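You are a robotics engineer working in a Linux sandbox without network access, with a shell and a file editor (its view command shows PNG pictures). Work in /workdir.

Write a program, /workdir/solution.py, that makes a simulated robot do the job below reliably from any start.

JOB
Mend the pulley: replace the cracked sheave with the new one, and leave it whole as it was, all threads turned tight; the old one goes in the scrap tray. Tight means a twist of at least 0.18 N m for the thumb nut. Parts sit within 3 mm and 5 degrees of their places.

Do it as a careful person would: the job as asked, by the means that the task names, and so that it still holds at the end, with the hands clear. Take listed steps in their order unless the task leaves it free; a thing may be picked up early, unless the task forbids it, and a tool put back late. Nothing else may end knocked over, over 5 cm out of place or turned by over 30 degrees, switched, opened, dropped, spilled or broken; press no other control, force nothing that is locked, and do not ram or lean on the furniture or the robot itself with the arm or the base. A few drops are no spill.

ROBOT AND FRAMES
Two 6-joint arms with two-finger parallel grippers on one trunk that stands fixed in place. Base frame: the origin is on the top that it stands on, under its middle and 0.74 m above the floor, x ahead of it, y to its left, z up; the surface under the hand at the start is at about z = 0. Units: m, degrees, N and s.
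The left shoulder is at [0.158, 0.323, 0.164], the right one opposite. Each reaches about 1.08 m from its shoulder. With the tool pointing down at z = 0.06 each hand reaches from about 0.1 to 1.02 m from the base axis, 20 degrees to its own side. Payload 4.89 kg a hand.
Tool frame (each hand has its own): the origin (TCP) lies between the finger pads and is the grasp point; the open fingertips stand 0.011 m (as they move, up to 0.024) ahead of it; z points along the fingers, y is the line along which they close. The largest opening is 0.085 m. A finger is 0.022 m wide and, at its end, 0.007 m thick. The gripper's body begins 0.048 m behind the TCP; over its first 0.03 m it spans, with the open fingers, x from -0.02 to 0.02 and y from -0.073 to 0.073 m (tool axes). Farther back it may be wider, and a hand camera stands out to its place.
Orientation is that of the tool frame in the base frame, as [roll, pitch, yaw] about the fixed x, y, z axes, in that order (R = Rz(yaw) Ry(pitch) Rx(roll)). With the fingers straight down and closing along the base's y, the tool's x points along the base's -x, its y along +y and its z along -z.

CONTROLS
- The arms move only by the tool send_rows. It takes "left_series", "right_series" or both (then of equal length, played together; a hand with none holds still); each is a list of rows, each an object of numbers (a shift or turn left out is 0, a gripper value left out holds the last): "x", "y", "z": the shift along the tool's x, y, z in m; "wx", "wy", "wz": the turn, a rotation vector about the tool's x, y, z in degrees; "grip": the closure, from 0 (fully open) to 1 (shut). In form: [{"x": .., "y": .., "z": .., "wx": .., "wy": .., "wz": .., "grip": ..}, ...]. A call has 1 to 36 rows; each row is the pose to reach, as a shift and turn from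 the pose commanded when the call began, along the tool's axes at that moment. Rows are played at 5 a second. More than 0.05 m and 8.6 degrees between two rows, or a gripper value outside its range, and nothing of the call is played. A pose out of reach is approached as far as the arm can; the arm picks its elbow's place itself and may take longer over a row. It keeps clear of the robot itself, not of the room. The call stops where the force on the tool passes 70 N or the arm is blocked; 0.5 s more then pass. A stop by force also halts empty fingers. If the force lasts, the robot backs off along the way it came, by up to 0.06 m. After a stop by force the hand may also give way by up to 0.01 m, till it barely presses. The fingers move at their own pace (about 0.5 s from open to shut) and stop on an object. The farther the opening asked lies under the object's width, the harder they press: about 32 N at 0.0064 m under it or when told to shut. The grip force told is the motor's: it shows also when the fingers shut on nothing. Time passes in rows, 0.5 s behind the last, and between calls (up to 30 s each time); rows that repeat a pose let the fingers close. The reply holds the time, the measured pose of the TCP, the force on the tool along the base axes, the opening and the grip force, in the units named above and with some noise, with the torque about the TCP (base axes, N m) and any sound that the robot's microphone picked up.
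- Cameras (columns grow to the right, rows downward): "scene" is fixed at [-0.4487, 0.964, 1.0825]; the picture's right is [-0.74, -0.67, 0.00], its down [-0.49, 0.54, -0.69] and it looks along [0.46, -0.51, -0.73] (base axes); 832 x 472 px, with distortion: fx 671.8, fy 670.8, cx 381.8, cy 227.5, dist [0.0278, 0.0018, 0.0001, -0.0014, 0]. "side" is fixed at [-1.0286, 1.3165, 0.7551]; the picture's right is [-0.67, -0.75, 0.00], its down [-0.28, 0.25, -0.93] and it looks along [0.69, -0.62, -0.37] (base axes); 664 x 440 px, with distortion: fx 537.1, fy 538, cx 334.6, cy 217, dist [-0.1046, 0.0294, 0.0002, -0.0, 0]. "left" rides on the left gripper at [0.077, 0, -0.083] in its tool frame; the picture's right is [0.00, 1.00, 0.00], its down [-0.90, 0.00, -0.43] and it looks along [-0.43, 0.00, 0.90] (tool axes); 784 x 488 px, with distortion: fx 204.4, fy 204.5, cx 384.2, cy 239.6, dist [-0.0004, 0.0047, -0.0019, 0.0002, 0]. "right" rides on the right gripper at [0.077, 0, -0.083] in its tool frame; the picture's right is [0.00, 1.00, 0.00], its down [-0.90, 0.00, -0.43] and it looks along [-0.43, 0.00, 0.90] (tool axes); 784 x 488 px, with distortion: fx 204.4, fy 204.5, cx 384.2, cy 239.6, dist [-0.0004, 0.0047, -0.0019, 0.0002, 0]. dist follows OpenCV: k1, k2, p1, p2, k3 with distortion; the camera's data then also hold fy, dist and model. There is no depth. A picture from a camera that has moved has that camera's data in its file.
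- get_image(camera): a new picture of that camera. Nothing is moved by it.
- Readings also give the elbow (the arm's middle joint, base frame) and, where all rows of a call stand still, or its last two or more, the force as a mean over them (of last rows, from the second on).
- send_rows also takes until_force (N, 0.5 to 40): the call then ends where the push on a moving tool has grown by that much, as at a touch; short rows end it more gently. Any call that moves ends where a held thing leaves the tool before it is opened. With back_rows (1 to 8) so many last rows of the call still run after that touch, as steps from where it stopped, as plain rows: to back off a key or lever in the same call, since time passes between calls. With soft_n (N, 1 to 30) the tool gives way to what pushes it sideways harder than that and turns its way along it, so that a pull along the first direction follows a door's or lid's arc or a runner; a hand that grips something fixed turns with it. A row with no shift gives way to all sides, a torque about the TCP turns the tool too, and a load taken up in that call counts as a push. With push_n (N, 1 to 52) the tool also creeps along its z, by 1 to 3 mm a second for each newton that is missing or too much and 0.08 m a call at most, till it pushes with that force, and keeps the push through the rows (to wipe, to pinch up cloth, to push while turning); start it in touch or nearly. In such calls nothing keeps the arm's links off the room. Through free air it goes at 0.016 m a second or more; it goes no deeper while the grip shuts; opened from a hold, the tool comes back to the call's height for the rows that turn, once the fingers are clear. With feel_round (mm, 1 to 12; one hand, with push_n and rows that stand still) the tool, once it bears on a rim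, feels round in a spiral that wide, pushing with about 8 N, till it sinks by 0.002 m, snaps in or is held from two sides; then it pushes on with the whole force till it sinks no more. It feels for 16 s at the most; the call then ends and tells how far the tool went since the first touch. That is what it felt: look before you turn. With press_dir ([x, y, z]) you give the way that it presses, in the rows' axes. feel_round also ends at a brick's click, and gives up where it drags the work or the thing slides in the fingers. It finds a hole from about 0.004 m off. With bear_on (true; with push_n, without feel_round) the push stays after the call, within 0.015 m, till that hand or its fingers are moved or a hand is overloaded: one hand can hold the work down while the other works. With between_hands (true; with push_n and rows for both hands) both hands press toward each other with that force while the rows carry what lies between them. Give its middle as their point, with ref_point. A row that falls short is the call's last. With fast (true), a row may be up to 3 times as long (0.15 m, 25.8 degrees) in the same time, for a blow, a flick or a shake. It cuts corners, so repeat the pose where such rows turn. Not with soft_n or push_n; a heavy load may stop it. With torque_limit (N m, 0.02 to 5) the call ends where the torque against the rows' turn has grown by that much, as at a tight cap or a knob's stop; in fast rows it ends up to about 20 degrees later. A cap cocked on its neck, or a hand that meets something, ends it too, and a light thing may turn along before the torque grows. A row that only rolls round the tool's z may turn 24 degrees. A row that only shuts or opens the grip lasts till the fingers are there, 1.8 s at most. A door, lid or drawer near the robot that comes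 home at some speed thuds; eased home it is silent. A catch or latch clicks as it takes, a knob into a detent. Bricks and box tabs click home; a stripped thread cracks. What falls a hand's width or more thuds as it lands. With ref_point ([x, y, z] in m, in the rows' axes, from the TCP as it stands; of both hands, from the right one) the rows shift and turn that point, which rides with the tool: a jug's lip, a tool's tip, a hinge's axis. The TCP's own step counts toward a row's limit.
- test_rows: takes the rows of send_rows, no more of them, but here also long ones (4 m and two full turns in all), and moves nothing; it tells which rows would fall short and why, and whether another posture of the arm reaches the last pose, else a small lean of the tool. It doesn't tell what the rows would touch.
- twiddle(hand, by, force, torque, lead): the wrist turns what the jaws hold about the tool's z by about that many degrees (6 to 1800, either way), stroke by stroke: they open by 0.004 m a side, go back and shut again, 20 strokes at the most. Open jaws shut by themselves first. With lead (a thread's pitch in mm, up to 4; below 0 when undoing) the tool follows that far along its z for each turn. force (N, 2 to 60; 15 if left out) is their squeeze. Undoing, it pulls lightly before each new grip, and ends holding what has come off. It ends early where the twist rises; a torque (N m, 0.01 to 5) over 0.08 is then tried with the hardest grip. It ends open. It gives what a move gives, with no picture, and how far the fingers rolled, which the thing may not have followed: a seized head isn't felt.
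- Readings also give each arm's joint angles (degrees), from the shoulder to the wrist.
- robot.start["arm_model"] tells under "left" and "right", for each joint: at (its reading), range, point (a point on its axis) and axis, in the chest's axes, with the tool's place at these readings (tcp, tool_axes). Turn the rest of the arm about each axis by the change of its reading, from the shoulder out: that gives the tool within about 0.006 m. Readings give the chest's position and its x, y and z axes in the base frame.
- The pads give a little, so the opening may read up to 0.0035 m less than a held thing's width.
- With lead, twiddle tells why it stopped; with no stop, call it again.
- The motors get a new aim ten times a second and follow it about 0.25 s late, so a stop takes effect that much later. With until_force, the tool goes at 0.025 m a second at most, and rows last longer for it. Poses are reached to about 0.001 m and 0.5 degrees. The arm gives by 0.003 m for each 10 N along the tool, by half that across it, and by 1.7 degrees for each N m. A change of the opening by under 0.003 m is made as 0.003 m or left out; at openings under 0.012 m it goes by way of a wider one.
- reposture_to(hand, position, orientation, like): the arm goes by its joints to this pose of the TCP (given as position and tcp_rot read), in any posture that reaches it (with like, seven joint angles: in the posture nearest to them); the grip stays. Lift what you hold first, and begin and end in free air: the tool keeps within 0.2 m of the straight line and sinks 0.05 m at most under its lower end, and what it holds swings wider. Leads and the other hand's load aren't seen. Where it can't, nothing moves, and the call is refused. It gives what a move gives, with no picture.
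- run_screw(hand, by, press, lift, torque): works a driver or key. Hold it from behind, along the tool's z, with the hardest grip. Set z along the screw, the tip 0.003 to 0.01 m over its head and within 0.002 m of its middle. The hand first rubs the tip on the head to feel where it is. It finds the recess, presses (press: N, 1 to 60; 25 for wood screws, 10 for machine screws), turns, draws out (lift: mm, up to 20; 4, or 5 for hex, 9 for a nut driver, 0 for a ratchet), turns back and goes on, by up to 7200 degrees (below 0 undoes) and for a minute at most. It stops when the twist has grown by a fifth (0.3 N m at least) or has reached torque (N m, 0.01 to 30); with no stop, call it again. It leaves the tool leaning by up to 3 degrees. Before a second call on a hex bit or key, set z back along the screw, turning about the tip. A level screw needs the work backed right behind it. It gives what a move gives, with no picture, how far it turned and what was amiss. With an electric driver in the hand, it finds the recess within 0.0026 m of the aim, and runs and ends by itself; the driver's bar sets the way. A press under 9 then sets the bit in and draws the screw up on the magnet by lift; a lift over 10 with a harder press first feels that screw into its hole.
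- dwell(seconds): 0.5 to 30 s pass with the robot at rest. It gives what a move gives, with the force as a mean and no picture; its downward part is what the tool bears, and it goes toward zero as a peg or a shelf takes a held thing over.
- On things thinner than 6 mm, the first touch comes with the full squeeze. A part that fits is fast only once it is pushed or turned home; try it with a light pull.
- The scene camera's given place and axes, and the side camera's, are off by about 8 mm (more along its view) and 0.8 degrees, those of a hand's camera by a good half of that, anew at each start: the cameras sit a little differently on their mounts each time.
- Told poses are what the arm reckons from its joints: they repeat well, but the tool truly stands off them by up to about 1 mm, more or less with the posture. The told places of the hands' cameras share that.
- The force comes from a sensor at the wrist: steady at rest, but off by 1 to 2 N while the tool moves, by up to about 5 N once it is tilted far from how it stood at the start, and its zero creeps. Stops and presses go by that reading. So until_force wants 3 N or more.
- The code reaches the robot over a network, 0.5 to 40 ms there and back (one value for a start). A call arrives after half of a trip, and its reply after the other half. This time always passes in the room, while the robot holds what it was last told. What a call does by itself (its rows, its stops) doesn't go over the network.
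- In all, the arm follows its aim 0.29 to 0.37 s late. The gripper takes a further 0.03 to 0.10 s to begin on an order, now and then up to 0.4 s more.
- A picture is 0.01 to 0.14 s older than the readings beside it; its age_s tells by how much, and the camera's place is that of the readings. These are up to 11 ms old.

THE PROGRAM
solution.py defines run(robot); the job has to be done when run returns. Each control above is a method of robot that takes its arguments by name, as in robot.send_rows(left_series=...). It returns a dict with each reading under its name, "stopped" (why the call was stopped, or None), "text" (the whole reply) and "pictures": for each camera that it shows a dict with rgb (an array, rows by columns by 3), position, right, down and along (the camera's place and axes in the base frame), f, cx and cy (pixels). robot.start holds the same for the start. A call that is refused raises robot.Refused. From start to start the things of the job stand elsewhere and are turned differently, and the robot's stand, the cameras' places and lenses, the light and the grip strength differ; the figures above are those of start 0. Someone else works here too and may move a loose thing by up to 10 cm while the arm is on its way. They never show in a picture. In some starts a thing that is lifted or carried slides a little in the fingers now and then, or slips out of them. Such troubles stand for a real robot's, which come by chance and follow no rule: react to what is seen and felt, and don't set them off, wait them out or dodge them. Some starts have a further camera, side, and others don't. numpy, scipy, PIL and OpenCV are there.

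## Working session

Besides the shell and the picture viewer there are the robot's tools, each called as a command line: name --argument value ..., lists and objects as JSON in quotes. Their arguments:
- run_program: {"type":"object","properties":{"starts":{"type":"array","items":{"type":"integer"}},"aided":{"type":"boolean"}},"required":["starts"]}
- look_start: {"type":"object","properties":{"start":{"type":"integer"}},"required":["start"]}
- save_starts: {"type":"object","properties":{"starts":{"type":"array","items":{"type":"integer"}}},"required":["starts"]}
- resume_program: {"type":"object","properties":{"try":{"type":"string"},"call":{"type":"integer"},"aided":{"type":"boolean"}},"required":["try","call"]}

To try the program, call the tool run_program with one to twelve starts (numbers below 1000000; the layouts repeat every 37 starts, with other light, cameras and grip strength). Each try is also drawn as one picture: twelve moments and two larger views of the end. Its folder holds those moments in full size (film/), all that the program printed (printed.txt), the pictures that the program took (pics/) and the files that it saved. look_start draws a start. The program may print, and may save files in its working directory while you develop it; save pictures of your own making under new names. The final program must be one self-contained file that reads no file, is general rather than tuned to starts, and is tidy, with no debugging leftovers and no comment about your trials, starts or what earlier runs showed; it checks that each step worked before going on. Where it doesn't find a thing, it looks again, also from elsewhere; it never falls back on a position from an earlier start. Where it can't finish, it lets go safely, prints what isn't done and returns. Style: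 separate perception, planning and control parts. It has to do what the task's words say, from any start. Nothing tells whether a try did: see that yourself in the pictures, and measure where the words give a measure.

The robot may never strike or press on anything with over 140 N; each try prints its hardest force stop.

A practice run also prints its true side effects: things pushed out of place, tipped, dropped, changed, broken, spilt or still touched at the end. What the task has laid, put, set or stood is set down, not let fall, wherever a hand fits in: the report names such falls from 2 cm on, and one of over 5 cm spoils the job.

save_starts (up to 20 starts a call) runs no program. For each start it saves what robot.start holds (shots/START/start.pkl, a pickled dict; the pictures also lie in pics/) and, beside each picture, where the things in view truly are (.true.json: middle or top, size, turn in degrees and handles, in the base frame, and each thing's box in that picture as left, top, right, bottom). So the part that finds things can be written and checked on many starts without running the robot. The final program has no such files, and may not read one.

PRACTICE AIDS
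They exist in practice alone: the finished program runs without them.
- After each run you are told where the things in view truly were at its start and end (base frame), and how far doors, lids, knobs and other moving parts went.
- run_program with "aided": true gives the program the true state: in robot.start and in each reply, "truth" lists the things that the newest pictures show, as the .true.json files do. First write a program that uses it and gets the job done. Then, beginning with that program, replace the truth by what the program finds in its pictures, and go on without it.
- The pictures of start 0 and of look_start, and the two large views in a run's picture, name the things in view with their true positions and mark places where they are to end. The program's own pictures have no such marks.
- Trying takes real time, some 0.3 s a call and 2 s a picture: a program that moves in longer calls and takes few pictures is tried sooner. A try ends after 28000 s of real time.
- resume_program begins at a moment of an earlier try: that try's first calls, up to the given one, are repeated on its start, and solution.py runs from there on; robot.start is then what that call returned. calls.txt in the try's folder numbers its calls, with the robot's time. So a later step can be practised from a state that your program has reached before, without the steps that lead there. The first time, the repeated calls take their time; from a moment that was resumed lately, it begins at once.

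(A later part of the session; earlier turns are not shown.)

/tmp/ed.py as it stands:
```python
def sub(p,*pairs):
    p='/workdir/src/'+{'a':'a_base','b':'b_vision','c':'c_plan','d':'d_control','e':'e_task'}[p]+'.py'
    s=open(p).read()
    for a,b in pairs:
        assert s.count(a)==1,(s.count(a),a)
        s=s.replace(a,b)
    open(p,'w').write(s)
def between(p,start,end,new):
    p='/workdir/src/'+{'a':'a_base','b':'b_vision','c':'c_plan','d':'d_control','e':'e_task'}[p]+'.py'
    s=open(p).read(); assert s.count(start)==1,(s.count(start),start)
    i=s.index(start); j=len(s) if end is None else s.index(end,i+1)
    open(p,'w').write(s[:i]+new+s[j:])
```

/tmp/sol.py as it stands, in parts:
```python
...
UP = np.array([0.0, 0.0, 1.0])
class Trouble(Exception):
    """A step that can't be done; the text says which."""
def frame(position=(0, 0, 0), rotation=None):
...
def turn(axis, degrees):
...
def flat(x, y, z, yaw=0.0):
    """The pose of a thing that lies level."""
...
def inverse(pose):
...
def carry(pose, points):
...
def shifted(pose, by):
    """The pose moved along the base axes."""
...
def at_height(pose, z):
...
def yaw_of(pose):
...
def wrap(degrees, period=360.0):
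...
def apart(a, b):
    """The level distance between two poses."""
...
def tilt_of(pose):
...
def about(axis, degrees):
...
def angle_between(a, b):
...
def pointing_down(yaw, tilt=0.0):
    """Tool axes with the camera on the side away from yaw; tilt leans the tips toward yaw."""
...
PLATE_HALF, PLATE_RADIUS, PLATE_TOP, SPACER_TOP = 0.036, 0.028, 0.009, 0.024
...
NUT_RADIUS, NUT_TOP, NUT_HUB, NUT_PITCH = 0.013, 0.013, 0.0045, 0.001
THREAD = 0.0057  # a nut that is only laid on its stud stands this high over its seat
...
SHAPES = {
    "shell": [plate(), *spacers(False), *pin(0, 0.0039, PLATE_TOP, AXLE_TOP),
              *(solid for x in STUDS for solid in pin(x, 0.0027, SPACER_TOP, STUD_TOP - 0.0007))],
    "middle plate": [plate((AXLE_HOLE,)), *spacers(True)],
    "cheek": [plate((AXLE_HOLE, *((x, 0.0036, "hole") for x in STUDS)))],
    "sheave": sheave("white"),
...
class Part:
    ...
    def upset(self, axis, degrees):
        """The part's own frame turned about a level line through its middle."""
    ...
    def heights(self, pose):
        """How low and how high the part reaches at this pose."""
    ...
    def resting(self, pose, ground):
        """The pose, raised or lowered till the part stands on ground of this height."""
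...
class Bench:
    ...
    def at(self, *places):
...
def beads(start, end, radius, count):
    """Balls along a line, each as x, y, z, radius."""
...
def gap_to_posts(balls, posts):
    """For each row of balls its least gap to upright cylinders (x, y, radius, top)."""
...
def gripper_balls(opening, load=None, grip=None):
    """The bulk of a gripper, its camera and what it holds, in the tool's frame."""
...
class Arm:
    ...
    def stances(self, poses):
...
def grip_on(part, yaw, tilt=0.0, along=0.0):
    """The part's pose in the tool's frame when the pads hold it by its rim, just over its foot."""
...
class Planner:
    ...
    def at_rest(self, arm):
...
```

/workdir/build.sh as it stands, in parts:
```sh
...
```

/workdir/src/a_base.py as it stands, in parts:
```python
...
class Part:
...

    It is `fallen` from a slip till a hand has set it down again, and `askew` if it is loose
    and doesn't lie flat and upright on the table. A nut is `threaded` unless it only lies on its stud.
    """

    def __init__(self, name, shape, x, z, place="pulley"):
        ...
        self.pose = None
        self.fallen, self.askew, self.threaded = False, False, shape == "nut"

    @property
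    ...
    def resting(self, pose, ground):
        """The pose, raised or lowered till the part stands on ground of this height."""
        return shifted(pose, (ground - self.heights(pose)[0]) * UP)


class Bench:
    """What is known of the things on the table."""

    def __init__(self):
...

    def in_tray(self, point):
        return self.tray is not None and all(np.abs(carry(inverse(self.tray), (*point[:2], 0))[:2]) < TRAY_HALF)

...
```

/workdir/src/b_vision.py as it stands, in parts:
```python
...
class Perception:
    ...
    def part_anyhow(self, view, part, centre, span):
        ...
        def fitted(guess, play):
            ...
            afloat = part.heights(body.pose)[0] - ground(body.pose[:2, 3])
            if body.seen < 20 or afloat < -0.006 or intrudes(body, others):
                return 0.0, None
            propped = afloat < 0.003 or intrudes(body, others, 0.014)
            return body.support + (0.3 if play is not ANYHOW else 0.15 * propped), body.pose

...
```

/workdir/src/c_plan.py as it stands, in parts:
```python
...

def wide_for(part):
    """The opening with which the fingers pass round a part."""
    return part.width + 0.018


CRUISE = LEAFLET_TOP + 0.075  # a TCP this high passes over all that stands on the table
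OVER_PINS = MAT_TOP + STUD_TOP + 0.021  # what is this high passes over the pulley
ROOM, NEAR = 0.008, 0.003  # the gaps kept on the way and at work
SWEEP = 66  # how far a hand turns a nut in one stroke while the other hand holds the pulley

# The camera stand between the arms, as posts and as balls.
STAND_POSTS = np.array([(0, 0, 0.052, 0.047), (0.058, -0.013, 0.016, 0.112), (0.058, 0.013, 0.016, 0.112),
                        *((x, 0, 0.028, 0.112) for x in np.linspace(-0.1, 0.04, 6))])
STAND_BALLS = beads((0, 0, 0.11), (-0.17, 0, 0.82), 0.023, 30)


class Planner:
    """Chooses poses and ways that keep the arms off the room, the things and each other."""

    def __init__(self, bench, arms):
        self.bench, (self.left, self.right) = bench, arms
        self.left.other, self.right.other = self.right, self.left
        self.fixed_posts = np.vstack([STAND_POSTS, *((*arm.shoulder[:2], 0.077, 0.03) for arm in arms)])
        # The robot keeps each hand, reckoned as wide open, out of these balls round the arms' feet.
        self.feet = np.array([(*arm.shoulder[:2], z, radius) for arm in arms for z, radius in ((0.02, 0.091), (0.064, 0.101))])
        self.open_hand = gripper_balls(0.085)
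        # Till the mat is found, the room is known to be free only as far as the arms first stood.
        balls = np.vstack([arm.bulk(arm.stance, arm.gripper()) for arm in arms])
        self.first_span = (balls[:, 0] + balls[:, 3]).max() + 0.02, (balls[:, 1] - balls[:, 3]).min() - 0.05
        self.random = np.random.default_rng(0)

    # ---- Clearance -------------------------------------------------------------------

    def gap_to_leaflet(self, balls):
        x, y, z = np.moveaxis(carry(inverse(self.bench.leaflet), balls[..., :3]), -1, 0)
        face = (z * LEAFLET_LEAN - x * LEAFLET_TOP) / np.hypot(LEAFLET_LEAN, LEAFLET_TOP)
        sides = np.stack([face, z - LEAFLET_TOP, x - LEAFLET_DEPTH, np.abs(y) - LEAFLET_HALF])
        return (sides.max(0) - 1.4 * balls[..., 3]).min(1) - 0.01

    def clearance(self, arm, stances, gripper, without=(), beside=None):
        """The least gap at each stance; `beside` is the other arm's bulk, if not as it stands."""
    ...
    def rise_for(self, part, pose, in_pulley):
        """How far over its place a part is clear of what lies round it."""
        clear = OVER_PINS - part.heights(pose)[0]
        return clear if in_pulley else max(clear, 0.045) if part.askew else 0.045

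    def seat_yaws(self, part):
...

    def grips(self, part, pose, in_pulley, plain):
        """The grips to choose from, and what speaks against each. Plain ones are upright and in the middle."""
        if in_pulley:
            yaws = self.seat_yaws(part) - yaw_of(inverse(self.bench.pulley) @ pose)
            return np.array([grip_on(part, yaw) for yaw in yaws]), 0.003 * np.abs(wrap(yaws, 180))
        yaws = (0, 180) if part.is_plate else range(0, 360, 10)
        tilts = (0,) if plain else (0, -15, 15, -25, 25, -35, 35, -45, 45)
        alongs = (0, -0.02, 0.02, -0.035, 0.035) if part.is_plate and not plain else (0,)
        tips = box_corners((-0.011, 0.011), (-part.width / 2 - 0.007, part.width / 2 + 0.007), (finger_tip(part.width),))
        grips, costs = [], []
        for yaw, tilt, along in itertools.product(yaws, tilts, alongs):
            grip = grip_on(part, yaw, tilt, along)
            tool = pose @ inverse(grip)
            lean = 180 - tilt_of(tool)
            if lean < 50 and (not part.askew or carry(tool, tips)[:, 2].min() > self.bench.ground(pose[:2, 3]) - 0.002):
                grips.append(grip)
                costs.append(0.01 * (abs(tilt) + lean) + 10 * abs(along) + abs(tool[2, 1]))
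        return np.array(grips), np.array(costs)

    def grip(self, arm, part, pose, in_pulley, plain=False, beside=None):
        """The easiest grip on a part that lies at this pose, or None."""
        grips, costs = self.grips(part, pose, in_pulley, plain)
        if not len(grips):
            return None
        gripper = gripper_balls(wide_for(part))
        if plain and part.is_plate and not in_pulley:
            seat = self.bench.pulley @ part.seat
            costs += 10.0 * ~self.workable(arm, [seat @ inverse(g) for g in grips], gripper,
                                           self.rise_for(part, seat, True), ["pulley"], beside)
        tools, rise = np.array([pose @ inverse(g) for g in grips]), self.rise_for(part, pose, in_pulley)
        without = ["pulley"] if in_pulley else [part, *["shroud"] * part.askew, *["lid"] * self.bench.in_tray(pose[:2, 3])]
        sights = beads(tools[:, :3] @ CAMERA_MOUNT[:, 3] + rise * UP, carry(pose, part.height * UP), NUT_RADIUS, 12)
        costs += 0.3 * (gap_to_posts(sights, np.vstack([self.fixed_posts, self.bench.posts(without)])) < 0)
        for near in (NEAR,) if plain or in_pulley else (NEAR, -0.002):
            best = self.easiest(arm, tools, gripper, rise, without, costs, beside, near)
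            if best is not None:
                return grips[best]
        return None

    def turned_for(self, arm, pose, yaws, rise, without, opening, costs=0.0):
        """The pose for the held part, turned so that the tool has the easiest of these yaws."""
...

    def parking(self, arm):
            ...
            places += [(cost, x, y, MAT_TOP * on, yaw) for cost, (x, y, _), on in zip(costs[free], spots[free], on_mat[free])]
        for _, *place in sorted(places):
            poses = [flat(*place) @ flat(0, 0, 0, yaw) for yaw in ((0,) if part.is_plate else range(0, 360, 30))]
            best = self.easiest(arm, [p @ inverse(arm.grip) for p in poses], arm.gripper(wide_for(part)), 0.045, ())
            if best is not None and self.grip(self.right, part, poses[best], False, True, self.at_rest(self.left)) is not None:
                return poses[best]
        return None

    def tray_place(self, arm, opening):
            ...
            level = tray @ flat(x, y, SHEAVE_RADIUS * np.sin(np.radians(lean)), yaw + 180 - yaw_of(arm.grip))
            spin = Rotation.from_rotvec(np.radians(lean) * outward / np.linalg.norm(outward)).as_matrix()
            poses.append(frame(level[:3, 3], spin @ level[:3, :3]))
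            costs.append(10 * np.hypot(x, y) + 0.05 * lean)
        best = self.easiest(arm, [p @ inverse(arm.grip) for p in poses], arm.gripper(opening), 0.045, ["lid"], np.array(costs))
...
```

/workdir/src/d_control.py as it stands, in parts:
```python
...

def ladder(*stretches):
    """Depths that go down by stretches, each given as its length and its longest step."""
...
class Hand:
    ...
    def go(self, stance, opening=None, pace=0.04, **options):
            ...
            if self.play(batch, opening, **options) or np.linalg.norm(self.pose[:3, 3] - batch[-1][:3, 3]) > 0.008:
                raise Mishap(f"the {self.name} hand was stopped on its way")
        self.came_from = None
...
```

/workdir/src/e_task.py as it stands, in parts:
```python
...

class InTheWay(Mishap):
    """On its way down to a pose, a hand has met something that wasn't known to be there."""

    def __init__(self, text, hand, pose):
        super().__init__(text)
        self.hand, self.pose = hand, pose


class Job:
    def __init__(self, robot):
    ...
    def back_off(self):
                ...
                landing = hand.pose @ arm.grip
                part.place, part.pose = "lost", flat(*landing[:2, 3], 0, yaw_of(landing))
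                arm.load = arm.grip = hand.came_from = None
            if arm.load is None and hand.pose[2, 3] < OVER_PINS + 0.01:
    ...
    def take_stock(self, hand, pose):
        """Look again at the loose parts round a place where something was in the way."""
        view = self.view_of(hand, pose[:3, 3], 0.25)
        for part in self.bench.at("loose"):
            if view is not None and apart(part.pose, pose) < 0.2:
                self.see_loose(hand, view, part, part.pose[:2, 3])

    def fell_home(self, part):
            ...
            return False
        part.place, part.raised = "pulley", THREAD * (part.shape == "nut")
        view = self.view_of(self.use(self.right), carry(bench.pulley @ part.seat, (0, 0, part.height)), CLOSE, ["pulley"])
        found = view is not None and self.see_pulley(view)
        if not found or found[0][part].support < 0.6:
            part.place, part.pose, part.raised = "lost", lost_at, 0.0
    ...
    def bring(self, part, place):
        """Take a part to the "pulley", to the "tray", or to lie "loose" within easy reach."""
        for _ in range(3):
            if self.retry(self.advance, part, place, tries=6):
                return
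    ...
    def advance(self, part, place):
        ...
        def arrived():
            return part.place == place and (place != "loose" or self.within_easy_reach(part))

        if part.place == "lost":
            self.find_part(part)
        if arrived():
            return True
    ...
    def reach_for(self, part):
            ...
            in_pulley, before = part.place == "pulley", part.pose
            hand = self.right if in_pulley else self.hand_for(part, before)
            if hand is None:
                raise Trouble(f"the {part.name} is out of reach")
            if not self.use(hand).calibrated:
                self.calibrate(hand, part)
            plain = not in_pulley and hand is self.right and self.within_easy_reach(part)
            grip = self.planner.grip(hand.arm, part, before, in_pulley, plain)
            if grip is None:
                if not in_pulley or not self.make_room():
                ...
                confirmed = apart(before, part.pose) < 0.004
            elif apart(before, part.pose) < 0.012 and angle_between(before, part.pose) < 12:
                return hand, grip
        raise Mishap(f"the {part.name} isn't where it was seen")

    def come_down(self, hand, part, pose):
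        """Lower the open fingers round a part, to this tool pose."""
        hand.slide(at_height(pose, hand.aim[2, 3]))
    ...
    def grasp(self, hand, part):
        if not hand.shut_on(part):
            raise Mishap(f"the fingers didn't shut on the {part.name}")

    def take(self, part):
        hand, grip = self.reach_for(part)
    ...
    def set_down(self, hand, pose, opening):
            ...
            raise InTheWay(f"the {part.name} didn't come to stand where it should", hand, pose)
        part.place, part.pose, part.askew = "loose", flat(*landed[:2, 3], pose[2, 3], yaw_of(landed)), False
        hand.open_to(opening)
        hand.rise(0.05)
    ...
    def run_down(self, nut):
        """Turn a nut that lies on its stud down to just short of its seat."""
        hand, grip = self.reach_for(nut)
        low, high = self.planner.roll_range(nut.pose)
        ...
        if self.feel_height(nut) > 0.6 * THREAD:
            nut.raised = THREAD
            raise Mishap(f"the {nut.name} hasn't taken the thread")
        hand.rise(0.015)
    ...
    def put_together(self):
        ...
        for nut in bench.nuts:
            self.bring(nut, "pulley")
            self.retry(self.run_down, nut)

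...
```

View /tmp/v/nv.png

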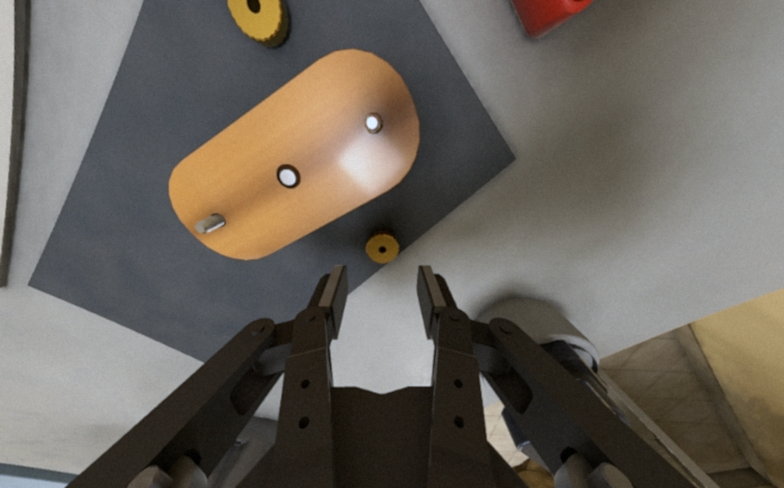

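```bash
cd /tmp; cat > e7.py <<'E'
from ed import *
sub('a',
('''    It is `fallen` from a slip till a hand has set it down again, and `askew` if it is loose
    and doesn't lie flat and upright on the table. A nut is `threaded` unless it only lies on its stud.
''','''    It is `askew` if it doesn't lie flat and upright, and `fallen` from a slip till a hand has
    set it down squarely again. `raised` is how far a nut stands over its seat.
'''),
('''        self.fallen, self.askew, self.threaded = False, False, shape == "nut"
''','''        self.fallen = self.askew = False
'''),
('''    def in_tray(self, point):''','''    def by_pulley(self, part, pose):
        """Whether a part at this pose lies on the pulley or hard by it."""
        x, y, _ = carry(inverse(self.pulley) @ pose, part.discs()[:, :3]).T
        return np.hypot(np.maximum(np.abs(x) - PLATE_HALF, 0), y).min() < PLATE_RADIUS + part.width / 2 + 0.025

    def in_tray(self, point):'''))
sub('b',
('''            if body.seen < 20 or afloat < -0.006 or intrudes(body, others):
''','''            if afloat < -0.006 or intrudes(body, others):
'''),
('''            return body.support + (0.3 if''','''            return body.support * min(body.seen / 36, 1) + (0.3 if'''))

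sub('c',
('''def wide_for(part):
    """The opening with which the fingers pass round a part."""
    return part.width + 0.018
''','''def wide_for(part):
    """The opening with which the fingers pass round a part."""
    return part.width + 0.018


def lowest_tip(tool, part):
    """The height of the fingertips' lowest corner as they shut on a part."""
    corners = [box_corners((-0.011, 0.011), (-opening / 2 - 0.007, opening / 2 + 0.007), (finger_tip(opening),))
               for opening in (part.width, wide_for(part))]
    return carry(tool, np.vstack(corners))[:, 2].min()


def any_grips(part, pose, ground):
    """Grips across the rim of a part that may lie anyhow, as deep as the ground allows, with their costs."""
    rim, tip = SHAPES[part.shape][0], finger_tip(part.width)
    level = np.degrees(np.arctan2(-pose[2, 0], pose[2, 1]))
    alongs = (0, -0.02, 0.02, -0.035, 0.035) if part.is_plate else (0,)
    for yaw in (90, 270) if part.is_plate else level + np.arange(0, 360, 10):
        across = pose[:3, :3] @ turn("z", yaw)[:, 0]
        if abs(across[2]) > 0.45:
            continue
        side = np.cross(UP, across) / np.hypot(*across[:2])
        for lean, along, depth in itertools.product(LEANS, alongs, (0.011, 0.003)):
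            axes = np.column_stack([side, across, np.cross(side, across)]) @ turn("y", -lean)
            line = carry(pose, np.linspace((along, 0, rim.bottom), (along, 0, rim.top), 5))
            tool = frame(line[2] - (tip - depth) * axes[:, 2], axes)
            tool = shifted(tool, max(0.0, ground + 0.0015 - lowest_tip(tool, part)) * UP)
            x, _, z = carry(inverse(tool), line).T
            bite = np.minimum(tip - z, 0.011 - np.abs(x)).max()
            if bite > 0.003:
                grip = inverse(tool) @ pose
                slant = 180 - tilt_of(grip)
                yield grip, 0.015 * slant + 0.005 * abs(lean) + 10 * abs(along) + abs(across[2]) - 10 * bite


def attitude(part, grip):
    """The pose on a level ground in which a held part can be let go: upright, if the tool can lean so far.

    Else it is on its rim or upside down, to be taken afresh. It hangs a little where the fingertips land first.
    """
    for degrees in (0, -15, 15, -90, 90, 180):
        pose = part.resting(part.upset(grip[1, :3], degrees), 0.0)
        tool = pose @ inverse(grip)
        if min(LEANS) - 1 < np.degrees(np.arctan2(-tool[2, 0], -tool[2, 2])) < max(LEANS) + 1:
            break
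    return shifted(pose, max(0.0, -lowest_tip(tool, part)) * UP)
'''),
('''SWEEP = 66''','''LEANS = (0, -15, 15, -25, 25, -35, 35, -45, 42, -55)  # of the tool; above zero its camera goes down
SWEEP = 66'''),
('''        clear = OVER_PINS - part.heights(pose)[0]
        return clear if in_pulley else max(clear, 0.045) if part.askew else 0.045
''','''        clear = OVER_PINS - part.heights(pose)[0]
        return clear if in_pulley else max(clear, 0.045) if self.bench.by_pulley(part, pose) else 0.045
'''))
between('c','    def grips(self, part, pose, in_pulley, plain):','    def turned_for(','''    def grips(self, part, pose, in_pulley, plain):
        """The grips to choose from, each with its cost. Plain ones are upright and in the middle."""
        if in_pulley:
            yaws = self.seat_yaws(part) - yaw_of(inverse(self.bench.pulley) @ pose)
            return [(grip_on(part, yaw), 0.003 * abs(wrap(yaw, 180))) for yaw in yaws]
        if plain:
            return [(grip_on(part, yaw), 0.0) for yaw in range(0, 360, 180 if part.is_plate else 10)]
        return list(any_grips(part, pose, self.bench.ground(pose[:2, 3])))

    def grip(self, arm, part, pose, in_pulley, plain=False, beside=None):
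        """The easiest grip on a part that lies at this pose, or None."""
        bench, choice = self.bench, self.grips(part, pose, in_pulley, plain)
        if not choice:
            return None
        grips, costs = map(np.array, zip(*choice))
        gripper = gripper_balls(wide_for(part))
        if plain and part.is_plate and not in_pulley:
            seat = bench.pulley @ part.seat
            costs += 10.0 * ~self.workable(arm, [seat @ inverse(g) for g in grips], gripper,
                                           self.rise_for(part, seat, True), ["pulley"], beside)
        tools, rise = np.array([pose @ inverse(g) for g in grips]), self.rise_for(part, pose, in_pulley)
        without = ["pulley"] if in_pulley else [part, *["shroud"] * bench.by_pulley(part, pose),
                                                *["lid"] * bench.in_tray(pose[:2, 3])]
        sights = beads(tools[:, :3] @ CAMERA_MOUNT[:, 3] + rise * UP, carry(pose, part.height * UP), NUT_RADIUS, 12)
        costs += 0.3 * (gap_to_posts(sights, np.vstack([self.fixed_posts, bench.posts(without)])) < 0)
        for near in (NEAR,) if plain or in_pulley else (NEAR, -0.002):
            best = self.easiest(arm, tools, gripper, rise, without, costs, beside, near)
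            if best is not None:
                return grips[best]
        return None

    def shove(self, arm, part):
        """How shut fingers can push a part out of a tight place: their first pose and the shift; or None."""
        bench, middle, gripper = self.bench, part.middle(part.pose), gripper_balls(0.0)
        ground, beside = bench.ground(middle), self.at_rest(arm.other)
        posts = np.vstack([self.fixed_posts, bench.posts([part, "shroud"])])
        lying = flat(*middle[:2], ground, yaw_of(part.pose))
        discs = np.column_stack([carry(lying, part.discs()[:, :3]), part.discs()[:, 3]])
        for length, yaw in itertools.product((0.04, 0.07, 0.1, 0.14), range(0, 360, 180 if part.is_plate else 20)):
            ahead = turn("z", yaw_of(lying) + yaw)[:, 0]
            shifts = np.outer(np.linspace(0, length, 8), ahead)
            way = discs + np.pad(shifts, ((0, 0), (0, 1)))[:, None]
            gaps = np.minimum(gap_to_posts(way, posts), self.gap_to_leaflet(way))
            if gaps.min() < min(gaps[0], 0.002) - 0.004 or gaps[-1] < 0.004:
                continue
            rear = lying[:3, 3] - (part.width / 2 + PLATE_HALF * part.is_plate) * ahead
            starts = []
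            for behind, lean, side in itertools.product((0.015, 0.035), LEANS[:7], (-90, 90)):
                axes = pointing_down(yaw_of(lying) + yaw + side, lean)
                tips = rear - behind * ahead + (0.002 + 0.011 * abs(axes[2, 0])) * UP
                starts.append(frame(tips - finger_tip(0.0) * axes[:, 2], axes))
            free = self.workable(arm, starts, gripper, OVER_PINS, ["shroud"], beside, 0.0)
            for shift in shifts[1:] * (length + 0.01) / length:
                free &= self.clearance(arm, arm.stances([shifted(s, shift) for s in starts]), gripper, [part, "shroud"], beside) > 0
            if free.any() and self.grip(arm, part, shifted(lying, shifts[-1]), False, False, beside) is not None:
                start = starts[np.argmax(free)]
                return start, shifts[-1] + (rear - carry(start, finger_tip(0.0) * UP)) @ ahead * ahead - 0.008 * ahead
        return None

''')
sub('c',
('''        for _, *place in sorted(places):
            poses = [flat(*place) @ flat(0, 0, 0, yaw) for yaw in ((0,) if part.is_plate else range(0, 360, 30))]
            best = self.easiest(arm, [p @ inverse(arm.grip) for p in poses], arm.gripper(wide_for(part)), 0.045, ())
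            if best is not None and self.grip(self.right, part, poses[best], False, True, self.at_rest(self.left)) is not None:
                return poses[best]
        return None
''','''        standing = attitude(part, arm.grip)
        for _, *place in sorted(places):
            poses = [flat(*place) @ flat(0, 0, 0, yaw) @ standing for yaw in range(0, 360, 360 if part.is_plate else 30)]
            best = self.easiest(arm, [p @ inverse(arm.grip) for p in poses], arm.gripper(wide_for(part)), 0.045, ())
            if best is not None and self.can_go_on(part, settled(part, poses[best], place[2])):
                return poses[best]
        return None

    def can_go_on(self, part, pose):
        """Whether the right hand can take a parked part plainly or, if it is upset, turn it further upright."""
        grip = self.grip(self.right, part, pose, False, tilt_of(pose) < 45, self.at_rest(self.left))
        return grip is not None and tilt_of(attitude(part, grip)) < max(tilt_of(pose) - 45, 1)
'''),
('settled(part, poses[best], place[2])','part.settled(poses[best], place[2])'),
('''            spin = Rotation.from_rotvec(np.radians(lean) * outward / np.linalg.norm(outward)).as_matrix()
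            poses.append(frame(level[:3, 3], spin @ level[:3, :3]))
''','''            poses.append(frame(level[:3, 3], about(outward, lean) @ level[:3, :3]))
'''))
sub('a',('''        return shifted(pose, (ground - self.heights(pose)[0]) * UP)
''','''        return shifted(pose, (ground - self.heights(pose)[0]) * UP)

    def settled(self, pose, ground):
        """How the part will lie when it is let go at this pose, just over the ground."""
        return self.resting(pose, ground) if tilt_of(pose) > 45 else flat(*pose[:2, 3], ground, yaw_of(pose))
'''))

sub('d',('''def ladder(*stretches):''','''class InTheWay(Mishap):
    """A hand has met something near a pose that wasn't known to be there."""

    def __init__(self, text, hand, pose):
        super().__init__(text)
        self.hand, self.pose = hand, pose


def ladder(*stretches):'''),
('''raise Mishap(f"the {self.name} hand was stopped on its way")''','''raise InTheWay(f"the {self.name} hand was stopped on its way", self, self.pose)'''))

between('e','class InTheWay(Mishap):','class Job:','')
sub('e',
('''                part.place, part.pose = "lost", flat(*landing[:2, 3], 0, yaw_of(landing))
''','''                part.place, part.pose, part.fallen = "lost", flat(*landing[:2, 3], 0, yaw_of(landing)), True
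'''),
('''        """Look again at the loose parts round a place where something was in the way."""
        view = self.view_of(hand, pose[:3, 3], 0.25)
        for part in self.bench.at("loose"):
            if view is not None and apart(part.pose, pose) < 0.2:
                self.see_loose(hand, view, part, part.pose[:2, 3])
''','''        """Look again at the things round a place where something was in the way."""
        bench = self.bench
        view = None if bench.pulley is None else self.view_of(hand, np.append(pose[:2, 3], 0.03), 0.25, ["pulley"])
        if view is not None:
            if hand is self.right and apart(bench.pulley, pose) < 0.2:
                self.see_pulley(view)
            for part in bench.at("loose"):
                if apart(part.pose, pose) < 0.2:
                    self.see_loose(hand, view, part, part.pose[:2, 3])
'''),
('found[0][part].support < 0.6:','found[0][part].support < 0.4:'),
('''        for _ in range(3):
            if self.retry(self.advance''','''        for _ in range(7):
            if self.retry(self.advance'''),
('''            return part.place == place and (place != "loose" or self.within_easy_reach(part))

        if part.place == "lost":
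            self.find_part(part)
''','''            return part.place == place and (self.within_easy_reach(part) if place == "loose" else not part.fallen)

        if part.place == "lost":
            self.find_part(part)
        if place == "tray" and part.place == "loose" and self.bench.in_tray(part.pose[:2, 3]) and not self.hand_for(part, part.pose):
            part.place, part.fallen = "tray", False
'''),
('''            if hand is None:
                raise Trouble(f"the {part.name} is out of reach")
''','''            if hand is None:
                self.shove(part)
                continue
'''),
('''            elif apart(before, part.pose) < 0.012 and angle_between(before, part.pose) < 12:
                return hand, grip
        raise Mishap(f"the {part.name} isn't where it was seen")
''','''            elif apart(before, part.pose) < 0.012 and angle_between(before, part.pose) < (6 if part.askew else 12):
                return hand, grip
        raise Mishap(f"the {part.name} isn't where it was seen")

    def shove(self, part):
        """Push a part out of a place where the fingers don't get round it, and find it again."""
        for hand in (self.right, self.left):
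            if (plan := self.planner.shove(hand.arm, part)) is not None:
                break
        else:
            raise Trouble(f"the {part.name} is out of reach")
        start, shift = plan
        self.hover(self.use(hand), start, OVER_PINS, 0.0)
        self.come_down(hand, part, start)
        hand.play([shifted(start, step) for step in np.linspace(0, shift, 30)], until_force=8.0)
        moved = hand.pose[:3, 3] - start[:3, 3]
        part.place, part.pose, part.fallen = "lost", shifted(part.pose, moved), True
        hand.slide(shifted(hand.aim, -0.01 * shift / np.linalg.norm(shift)))
        hand.rise(OVER_PINS)
        self.find_part(part)
'''),
('"""Lower the open fingers round a part, to this tool pose."""','"""Lower the fingers round or beside a part, to this tool pose."""'),
('''        part.place, part.pose, part.askew = "loose", flat(*landed[:2, 3], pose[2, 3], yaw_of(landed)), False
''','''        part.place, part.pose = "loose", part.settled(landed, self.bench.ground(landed[:2, 3]))
        part.fallen, part.askew = part.askew, tilt_of(part.pose) > 45
'''),
('''                part.place, part.raised = "pulley", THREAD * (part.shape == "nut")
                part.pose = flat(*seat''','''                part.place, part.raised, part.fallen = "pulley", THREAD * (part.shape == "nut"), False
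                part.pose = flat(*seat'''),
('''        hand = self.right
        low, high = self.planner.roll_range(nut.pose)
''','''        hand = self.right
        if nut.raised == THREAD:
            self.grasp(hand, nut)
            if not hand.is_anchored():
                return
            hand.open_to(nut.width + 0.01)
        low, high = self.planner.roll_range(nut.pose)
'''),
('''        """Turn a nut that lies on its stud down to just short of its seat."""
''','''        """Lay a nut on its stud and turn it down to just short of its seat."""
        self.bring(nut, "pulley")
'''),
('''            nut.raised = THREAD
            raise Mishap''','''            nut.raised, nut.fallen, nut.askew = THREAD, True, True
            raise Mishap'''),
('''            self.bring(nut, "pulley")
            self.retry(self.run_down, nut)''','''            self.retry(self.run_down, nut)'''),
('''        if not hand.shut_on(part):
            raise Mishap''','''        if not hand.shut_on(part):
            if part.raised == THREAD and hand.arm.opening < part.width:
                part.place, part.fallen = "lost", True
            raise Mishap'''))
E
python e7.py; cd /workdir; ./build.sh; cat /tmp/mock.py; cat /tmp/allmock.sh
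```

```text
import os; os.environ['OPENBLAS_NUM_THREADS']='1'
from ds import *
import time,traceback,io,contextlib
LAY=pickle.load(open('/tmp/lay.pkl','rb'))
class Refused(Exception): pass
class Mock:
    Refused=Refused
    def __init__(s,i):
        s.start,_=shot(i); s.pose={h:toolpose(s.start,h) for h in('left','right')}; s.op={'left':.085,'right':.085}; s.calls=0; s.rows=0; s.pics=0; s.width=0
    def send_rows(s,left_series=None,right_series=None,**k):
        h='left' if left_series else 'right'; rows=left_series or right_series
        assert 1<=len(rows)<=36,len(rows)
        prev=np.eye(4); s.calls+=1; s.rows+=len(rows); stopped=None
        for r in rows:
            d=twist(np.array([r['x'],r['y'],r['z'],*np.radians([r['wx'],r['wy'],r['wz']])]))
            only=abs(r['wx'])+abs(r['wy'])+abs(r['x'])+abs(r['y'])<1e-9
            assert np.linalg.norm(d[:3,3]-prev[:3,3])<=0.05 and angle_between(prev,d)<=(24 if only else 8.6),(r,angle_between(prev,d)); prev=d
            if 'grip' in r: s.op[h]=0.085*(1-r['grip']) or s.width
        s.pose[h]=s.pose[h]@prev
        if k.get('until_force')==4.0 : 
            stopped='force'; s.pose[h]=shifted(s.pose[h],0.002*UP)
        return {'stopped':stopped,h+'_position':s.pose[h][:3,3],h+'_tcp_rot':Rotation.from_matrix(s.pose[h][:3,:3]).as_euler('xyz',degrees=True),h+'_contact_force':[0,0,0],h+'_ft_torque':[0,0,0],h+'_opening':s.op[h]}
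class V:
    def __init__(s,h): s.tool=h.pose; s.mount=h.mount
def run_mock(i,tweak=None,verbose=False):
    lay=dict(LAY[i]); 
    if tweak: tweak(lay)
    R=Mock(i); log=[]
    tray=lay['tray'] or (0.117,-0.19,0)
    def look(h): R.pics+=1; return V(h)
    sol.Hand.look=look; sol.Job.fixed_views=lambda s:[]
    def shut(h,part): R.width=part.width; h.send(np.zeros((1,6)),0.0); return True
    sol.Hand.shut_on=shut
    sol.Hand.is_anchored=lambda h: False
    cnt=itertools.count()
    sol.Hand.twist_about=lambda h,c: 0.03*next(cnt)
    def room(s,v):
        s.bench.mat=flat(tray[0],tray[1]+0.29,0,0); s.bench.walls=(tray[0]+.43,tray[1]-.40); lf=lay['leaflet']; s.bench.leaflet=flat(lf[0],lf[1],0,lf[2])@frame((-0.097,0,0)); return True
    def pulley(s,v,c,span,play=None,also=()):
        p=s.bench.pulley if s.bench.pulley is not None else flat(*lay['pulley'][:2],0.003,lay['pulley'][2])
        b=s.stack(p); s.note_pulley(b)
        for x in b.values(): x.support=1
        return b,[]
    def ftray(s,v,c,span): s.bench.tray=flat(tray[0],tray[1],0,90); return True
    def part(s,v,p,c,span,play=None):
        if p.pose is None: p.pose=flat(*lay['spare'],0,90)
        return {p:None},[]
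    P=sol.Perception; P.room=room; P.pulley=pulley; P.tray=ftray; P.part=part; P.part_anyhow=part; P.calibrate=lambda s,f:True
    P.sightings=lambda s,v,p,c,span,h=0:[Sighting(.9,*lay['spare'],90)]
    P.is_discoloured=lambda *a:False
    P.in_hand=lambda s,v,p,g: Body(p.shape,g,FIXED)
    job=Job(R)
    for name in('park','slide_pulley'):
        def wrapf(f,name=name):
            def g(*a):
                if name=='park':
                    p=a[0].arm.load; tilt=np.degrees(np.arccos(-a[0].arm.grip[2,2]-1e-12)); r=f(*a); log.append(f"{a[0].name[0]}:{p.name[:3]}{'(%.0f)'%tilt if tilt>1 else ''} {apart(p.pose,job.bench.pulley)*100:.0f}")
                else:
                    b=job.bench.pulley; r=f(*a); log.append('SLIDE %s %.0f %s'%(np.round(a[0][:2,3]-b[:2,3],3),yaw_of(inverse(b)@a[0]),r))
                return r
            return g
        setattr(job,name,wrapf(getattr(job,name)))
    t=time.process_time(); out=io.StringIO()
    try:
        with contextlib.redirect_stdout(out):
            for n,st in job.steps(): st()
            job.leave()
        res='ok'
    except Trouble as e:
        res='FAIL '+n+': '+str(e)
        if verbose: traceback.print_exc()
    print(i,res,'calls',R.calls,'rows',R.rows,'pics',R.pics,'cpu %.0f'%(time.process_time()-t),'|',', '.join(log),[l for l in out.getvalue().split('\n') if 'Mis' in l][:2] or '',flush=True)
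    return job
if __name__=='__main__':
    for i in (map(int,sys.argv[1:]) if len(sys.argv)>1 else range(37)): run_mock(i,verbose=len(sys.argv)==2)
cd /tmp; (timeout 560 python3 mock.py $(seq 0 2 36) > m0.txt 2>&1 &  timeout 560 python3 mock.py $(seq 1 2 35) > m1.txt 2>&1; wait); sort -n m0.txt m1.txt | cut -c1-230 | sed 's/calls //; s/rows //; s/pics //'
```

```bash
cd /tmp; cat > e8.py <<'E'
from ed import *
between('c','    def shove(self, arm, part):','    def turned_for(','''    def shove(self, arm, part):
        """How shut fingers can push a part out of a tight place: their first pose and its shift; or None."""
        bench, middle, gripper = self.bench, part.middle(part.pose), gripper_balls(0.0)
        lying, beside = flat(*middle[:2], bench.ground(middle), yaw_of(part.pose)), self.at_rest(arm.other)
        posts = np.vstack([self.fixed_posts, bench.posts([part, "shroud"])])
        discs = np.column_stack([carry(lying, part.discs()[:, :3]), part.discs()[:, 3]])
        yaws = yaw_of(lying) + np.arange(0, 360, 180 if part.is_plate else 20)
        for length, behind, yaw in itertools.product((0.04, 0.07, 0.1, 0.14), (0.015, 0.035), yaws):
            ahead = turn("z", yaw)[:, 0]
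            way = discs + np.linspace(0, length * np.append(ahead, 0), 8)[:, None]
            gaps = np.minimum(gap_to_posts(way, posts), self.gap_to_leaflet(way))
            if gaps.min() < min(gaps[0], 0.002) - 0.004 or gaps[-1] < 0.004:
                continue
            tips = lying[:3, 3] - (behind + part.width / 2 + PLATE_HALF * part.is_plate) * ahead + 0.002 * UP
            starts = [frame(tips + 0.011 * abs(axes[2, 0]) * UP - finger_tip(0.0) * axes[:, 2], axes)
                      for axes in (pointing_down(yaw + side, lean) for lean in LEANS[:7] for side in (-90, 90))]
            free = self.workable(arm, starts, gripper, OVER_PINS, ["shroud"], beside, 0.0)
            shift = (length + behind - 0.008) * ahead
            for step in np.linspace(0, shift, 8):
                free &= self.clearance(arm, arm.stances([shifted(s, step) for s in starts]), gripper, [part, "shroud"], beside) > 0
            if free.any() and self.grip(arm, part, shifted(lying, length * ahead), False, False, beside) is not None:
                return starts[np.argmax(free)], shift
        return None

''')
E
python e8.py; cd /workdir; ./build.sh; bash /tmp/allmock.sh
```

```text
                                                                        ~~~~~~~~^^^^^^^^^^^^^^^^^^^^^^^^^^^^
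                                                                        ~~~~~~~~^^^^^^^^^^^^^^^^^^^^^^^^^^^^
                                                                 ~~~~~~~~~~~~~^^^^^^^^^^^^
                                                                 ~~~~~~~~~~~~~^^^^^^^^^^^^
                                                   ~~~~~~~~~~~^~~~~~~~~~~~~~~~~~~~~~~~~~~~~
                                                   ~~~~~~~~~~~^~~~~~~~~~~~~~~~~~~~~~~~~~~~~
                             ~~^^
                             ~~^^
                ~~~~~~^^^^^^^^^^^^^^^^^^^^^^^^^^^^^^^^^^^^^^^^^^^^^^^^^^^^^^^^^^^^^^^^^^^^^^^^^^^^^^^^^^^^
                ~~~~~~^^^^^^^^^^^^^^^^^^^^^^^^^^^^^^^^^^^^^^^^^^^^^^^^^^^^^^^^^^^^^^^^^^^^^^^^^^^^^^^^^^^^
       ~~~~~~~~~~~~^^^^^^^^^^^^^^^^
       ~~~~~~~~~~~~^^^^^^^^^^^^^^^^
       ~~~~~~~~~~~~~~~~~^^^^^^^^^^^^^^^^^^^^^^^^^^^^^^^^^^^^^^^^^^^^^^^^^^^^^^^^^^^^^^^^^^^^^^^^^^
       ~~~~~~~~~~~~~~~~~^^^^^^^^^^^^^^^^^^^^^^^^^^^^^^^^^^^^^^^^^^^^^^^^^^^^^^^^^^^^^^^^^^^^^^^^^^
    for hand in sorted(self.hands, key=lambda hand: hand is not (self.hand_for(part, pose) or self.right)):
    for hand in sorted(self.hands, key=lambda hand: hand is not (self.hand_for(part, pose) or self.right)):
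    for hand in sorted(self.hands, key=lambda hand: hand is not (self.hand_for(part, pose) or self.right)):
    for hand in sorted(self.hands, key=lambda hand: hand is not (self.hand_for(part, pose) or self.right)):
    for i in (map(int,sys.argv[1:]) if len(sys.argv)>1 else range(37)): run_mock(i,verbose=len(sys.argv)==2)
    for i in (map(int,sys.argv[1:]) if len(sys.argv)>1 else range(37)): run_mock(i,verbose=len(sys.argv)==2)
    for n,st in job.steps(): st()
    for n,st in job.steps(): st()
    if self.inspect(part, sighting):
    if self.inspect(part, sighting):
    if self.planner.grip(hand.arm, part, pose, False, False, self.planner.at_rest(hand.arm.other)) is not None:
    if self.planner.grip(hand.arm, part, pose, False, False, self.planner.at_rest(hand.arm.other)) is not None:
    return action(*arguments)
    return action(*arguments)
    self.retry(self.find_part, bench.spare, sorted(sightings, reverse=True)[:3])
    self.retry(self.find_part, bench.spare, sorted(sightings, reverse=True)[:3])
    without = ["pulley"] if in_pulley else [part, *["shroud"] * bench.by_pulley(part, pose),
    without = ["pulley"] if in_pulley else [part, *["shroud"] * bench.by_pulley(part, pose),
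    ~~~~~~~~~~^^^^^^^^^^^^^^^^^^^^^^^^^^^^^^^^^^^^^^^^^^^^^^^^^^^^^^^^^^^^^^^^^^
    ~~~~~~~~~~^^^^^^^^^^^^^^^^^^^^^^^^^^^^^^^^^^^^^^^^^^^^^^^^^^^^^^^^^^^^^^^^^^
  File "/tmp/mock.py", line 66, in run_mock
  File "/tmp/mock.py", line 66, in run_mock
  File "/tmp/mock.py", line 75, in <module>
  File "/tmp/mock.py", line 75, in <module>
  File "/tmp/sol.py", line 1299, in grip
  File "/tmp/sol.py", line 1299, in grip
  File "/tmp/sol.py", line 1651, in retry
  File "/tmp/sol.py", line 1651, in retry
  File "/tmp/sol.py", line 1770, in <lambda>
  File "/tmp/sol.py", line 1770, in <lambda>
  File "/tmp/sol.py", line 1770, in inspect
  File "/tmp/sol.py", line 1770, in inspect
  File "/tmp/sol.py", line 1814, in find_part
  File "/tmp/sol.py", line 1814, in find_part
  File "/tmp/sol.py", line 1864, in survey
  File "/tmp/sol.py", line 1864, in survey
  File "/tmp/sol.py", line 1877, in hand_for
  File "/tmp/sol.py", line 1877, in hand_for
Traceback (most recent call last):
Traceback (most recent call last):
TypeError: can't multiply sequence by non-int of type 'numpy.bool'
TypeError: can't multiply sequence by non-int of type 'numpy.bool'
```

```bash
cd /tmp; python - <<'E'
from ed import *
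sub('c',('''        without = ["pulley"] if in_pulley else [part, *["shroud"] * bench.by_pulley(part, pose),
                                                *["lid"] * bench.in_tray(pose[:2, 3])]
''','''        without = ["pulley"] if in_pulley else [part, *(cover for cover, under in (
            ("shroud", bench.by_pulley(part, pose)), ("lid", bench.in_tray(pose[:2, 3]))) if under)]
'''))
sub('c',('''        without = ["pulley"] if in_pulley else [part, *(cover for cover, under in (
            ("shroud", bench.by_pulley(part, pose)), ("lid", bench.in_tray(pose[:2, 3]))) if under)]
''','''        covers = {"shroud": bench.by_pulley(part, pose), "lid": bench.in_tray(pose[:2, 3])}
        without = ["pulley"] if in_pulley else [part, *filter(covers.get, covers)]
'''))
E
cd /workdir; ./build.sh; bash /tmp/allmock.sh | cut -c1-200
```

```text
0 ok 366 2465 38 cpu 16 | l:new(55) 13, r:fir 8, r:sec 13, r:out 26, r:upp 33, r:mid 37 
1 ok 351 2199 35 cpu 8 | SLIDE [ 0.015 -0.   ] 0 True, r:fir 9, r:sec 10, r:out 24, r:upp 16, r:mid 34 
2 ok 333 2072 33 cpu 6 | r:fir 8, r:sec 8, r:out 14, r:upp 16, r:mid 29 
3 ok 344 2148 34 cpu 6 | r:new(35) 9, r:fir 8, r:sec 10, r:out 15, r:upp 14, r:mid 20 
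4 ok 346 2184 34 cpu 6 | r:new(35) 11, r:fir 8, r:sec 8, r:out 16, r:upp 11, r:mid 24 
5 ok 354 2260 38 cpu 7 | l:new(25) 9, r:fir 8, r:sec 10, r:out 16, r:upp 17, r:mid 16 
6 ok 358 2278 38 cpu 8 | l:new(15) 9, r:fir 8, r:sec 10, r:out 18, r:upp 13, r:mid 26 
7 ok 343 2161 34 cpu 6 | r:new(35) 9, r:fir 8, r:sec 10, r:out 13, r:upp 15, r:mid 20 
8 ok 345 2177 34 cpu 6 | r:new(15) 9, r:fir 9, r:sec 10, r:out 12, r:upp 15, r:mid 20 
9 ok 331 2062 33 cpu 5 | r:fir 8, r:sec 8, r:out 14, r:upp 10, r:mid 19 
10 ok 345 2132 34 cpu 6 | r:new(15) 9, r:fir 7, r:sec 9, r:out 15, r:upp 13, r:mid 18 
11 ok 339 2124 34 cpu 5 | r:new(15) 9, r:fir 9, r:sec 10, r:out 15, r:upp 17, r:mid 22 
12 ok 347 2164 34 cpu 7 | r:new(15) 9, r:fir 8, r:sec 9, r:out 16, r:upp 17, r:mid 27 
13 ok 358 2286 38 cpu 9 | l:new(25) 11, r:fir 8, r:sec 8, r:out 18, r:upp 14, r:mid 28 
14 ok 340 2120 34 cpu 6 | r:new(15) 9, r:fir 8, r:sec 9, r:out 18, r:upp 17, r:mid 19 
15 ok 363 2268 37 cpu 15 | SLIDE [-0. -0.] 30 True, r:fir 8, r:sec 8, r:out 16, r:upp 31, r:mid 40, SLIDE [0. 0.] -30 True 
16 ok 342 2144 34 cpu 6 | r:new(35) 9, r:fir 8, r:sec 10, r:out 15, r:upp 15, r:mid 20 
17 ok 348 2178 34 cpu 6 | r:new(42) 9, r:fir 8, r:sec 10, r:out 16, r:upp 16, r:mid 18 
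18 ok 332 2095 33 cpu 6 | r:fir 8, r:sec 8, r:out 17, r:upp 11, r:mid 26 
19 ok 344 2126 34 cpu 6 | r:new(15) 9, r:fir 7, r:sec 9, r:out 15, r:upp 15, r:mid 18 
20 ok 345 2133 34 cpu 6 | r:new(15) 9, r:fir 8, r:sec 9, r:out 16, r:upp 13, r:mid 20 
21 ok 342 2172 34 cpu 7 | r:new(15) 10, r:fir 8, r:sec 9, r:out 18, r:upp 21, r:mid 28 
22 ok 383 2479 42 cpu 12 | l:new(25) 10, SLIDE [0.03 0.06] -0 True, r:fir 9, r:sec 12, r:out 29, r:upp 16, r:mid 41, SLIDE [-0.03 -0.06] -0 True 
23 ok 344 2128 34 cpu 7 | r:new(15) 9, r:fir 8, r:sec 9, r:out 16, r:upp 17, r:mid 21 
24 ok 344 2140 34 cpu 6 | r:new(25) 9, r:fir 10, r:sec 11, r:out 17, r:upp 16, r:mid 20 
25 ok 352 2250 38 cpu 7 | l:new(15) 9, r:fir 10, r:sec 10, r:out 18, r:upp 19, r:mid 23 
26 ok 347 2181 34 cpu 6 | r:new(15) 9, r:fir 8, r:sec 9, r:out 16, r:upp 15, r:mid 16 
27 ok 342 2171 34 cpu 6 | r:new(35) 9, r:fir 8, r:sec 9, r:out 20, r:upp 13, r:mid 22 
28 ok 349 2178 34 cpu 6 | r:new(15) 9, r:fir 8, r:sec 9, r:out 15, r:upp 14, r:mid 20 
29 ok 344 2219 34 cpu 6 | r:new(42) 9, r:fir 8, r:sec 10, r:out 17, r:upp 18, r:mid 27 
30 ok 375 2519 38 cpu 19 | l:new(25) 10, r:fir 8, r:sec 10, r:out 34, r:upp 14, r:mid 43 
31 ok 346 2147 34 cpu 6 | r:new(15) 11, r:fir 7, r:sec 8, r:out 16, r:upp 16, r:mid 19 
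32 ok 356 2266 38 cpu 7 | l:new(25) 9, r:fir 7, r:sec 10, r:out 14, r:upp 17, r:mid 19 
33 ok 342 2126 34 cpu 5 | r:new(15) 9, r:fir 9, r:sec 10, r:out 17, r:upp 13, r:mid 21 
34 ok 344 2211 34 cpu 6 | r:new(15) 9, r:fir 10, r:sec 10, r:out 17, r:upp 15, r:mid 17 
35 ok 337 2083 33 cpu 5 | r:fir 8, r:sec 8, r:out 14, r:upp 11, r:mid 15 
36 ok 357 2320 38 cpu 8 | l:new(25) 9, r:fir 9, r:sec 10, r:out 19, r:upp 15, r:mid 29 
```

```bash
cd /workdir; cat > dev/exp.py <<'E'


# ---- dev experiment: throw parts down and recover them ----
import random as _random
_R = _random.Random(int(abs(time.time()) * 1000) % 100000)
def _true(part):
    c = [t for t in _TRUTH[0] if t["name"] == _TN.get(part.shape, part.shape)]
    return min(c, key=lambda t: np.linalg.norm(np.array(t["centre"][:2]) - part.pose[:2, 3])) if c else {}
def _throw(job, part):
    hand, b = job.right, job.bench
    job.take(part)
    for _ in range(300):
        if part.shape == "nut":
            where = b.pulley @ flat(_R.uniform(-.1, .1), _R.choice((-1, 1)) * _R.uniform(.045, .1), 0, _R.uniform(0, 360))
            pose = at_height(where, _R.uniform(.04, .09)) @ part.upset(hand.arm.grip[1, :3], _R.choice((-55, 55)))
        elif part.is_plate:
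            pose = at_height(b.pulley @ flat(_R.uniform(-.03, .03), _R.choice((-1, 1)) * _R.uniform(.029, .045), 0, _R.uniform(-12, 12) + _R.choice((0, 180))), .095)
        else:
            pose = at_height(b.pulley @ flat(_R.uniform(-.07, .07), _R.choice((-1, 1)) * _R.uniform(.027, .04), 0, _R.uniform(0, 360)), .095)
        tool = pose @ inverse(hand.arm.grip); st = hand.arm.stances(tool)
        if job.planner.clearance(hand.arm, st, hand.arm.gripper(wide_for(part)))[0] > ROOM: break
    job.travel(hand, st[0])
    hand.send(np.zeros((1, 6)), wide_for(part))
def _exp(robot):
    job = Job(robot); b = job.bench
    _take, _shove, log = job.take, job.shove, []
    def take(part):
        _take(part); log.append("take(%d/%d)" % (tilt_of(part.pose), _true(part).get("tilt", -1)))
    def shove(part):
        log.append("shove(%d/%d)" % (tilt_of(part.pose), _true(part).get("tilt", -1))); _shove(part)
    job.take, job.shove = take, shove
    def trial(part):
        try:
            job.retry(_throw, job, part, tries=1)
        except Trouble: pass
        log.clear(); n = _N[0]
        try:
            job.bring(part, "loose"); ok = "ok"
        except Trouble as t: ok = "FAIL " + str(t)
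        t = _true(part)
        _print(n, part.name[:9], *log, ok, "tilt", t.get("tilt"))
        return ok == "ok"
    job.survey(); job.retry(job.make_room)
    job.bring(b.nuts[0], "loose")
    all(trial(b.nuts[0]) for _ in range(_NUT))
    job.bring(b.nuts[1], "loose"); job.bring(b.layers[3], "loose")
    all(trial(b.layers[3]) for _ in range(_CHEEK)) and all(trial(b.spare) for _ in range(_SHEAVE))
    job.leave()
_run = _exp; _NUT, _CHEEK, _SHEAVE = 5, 3, 2
_p0 = print
def print(*a, **k):
    _print("##", *a, file=_T, flush=True) if "file" not in k else _print(*a, **k)
    if "file" not in k and "slipped" not in a[0]: _print(*a)
E
cat >> build.sh <<'E'
if [ "$1" = exp ]; then cat /tmp/sol.py ../dev/hook.py ../dev/exp.py > ../solution.py; fi
E
./build.sh exp
```

```text
(no output)
```

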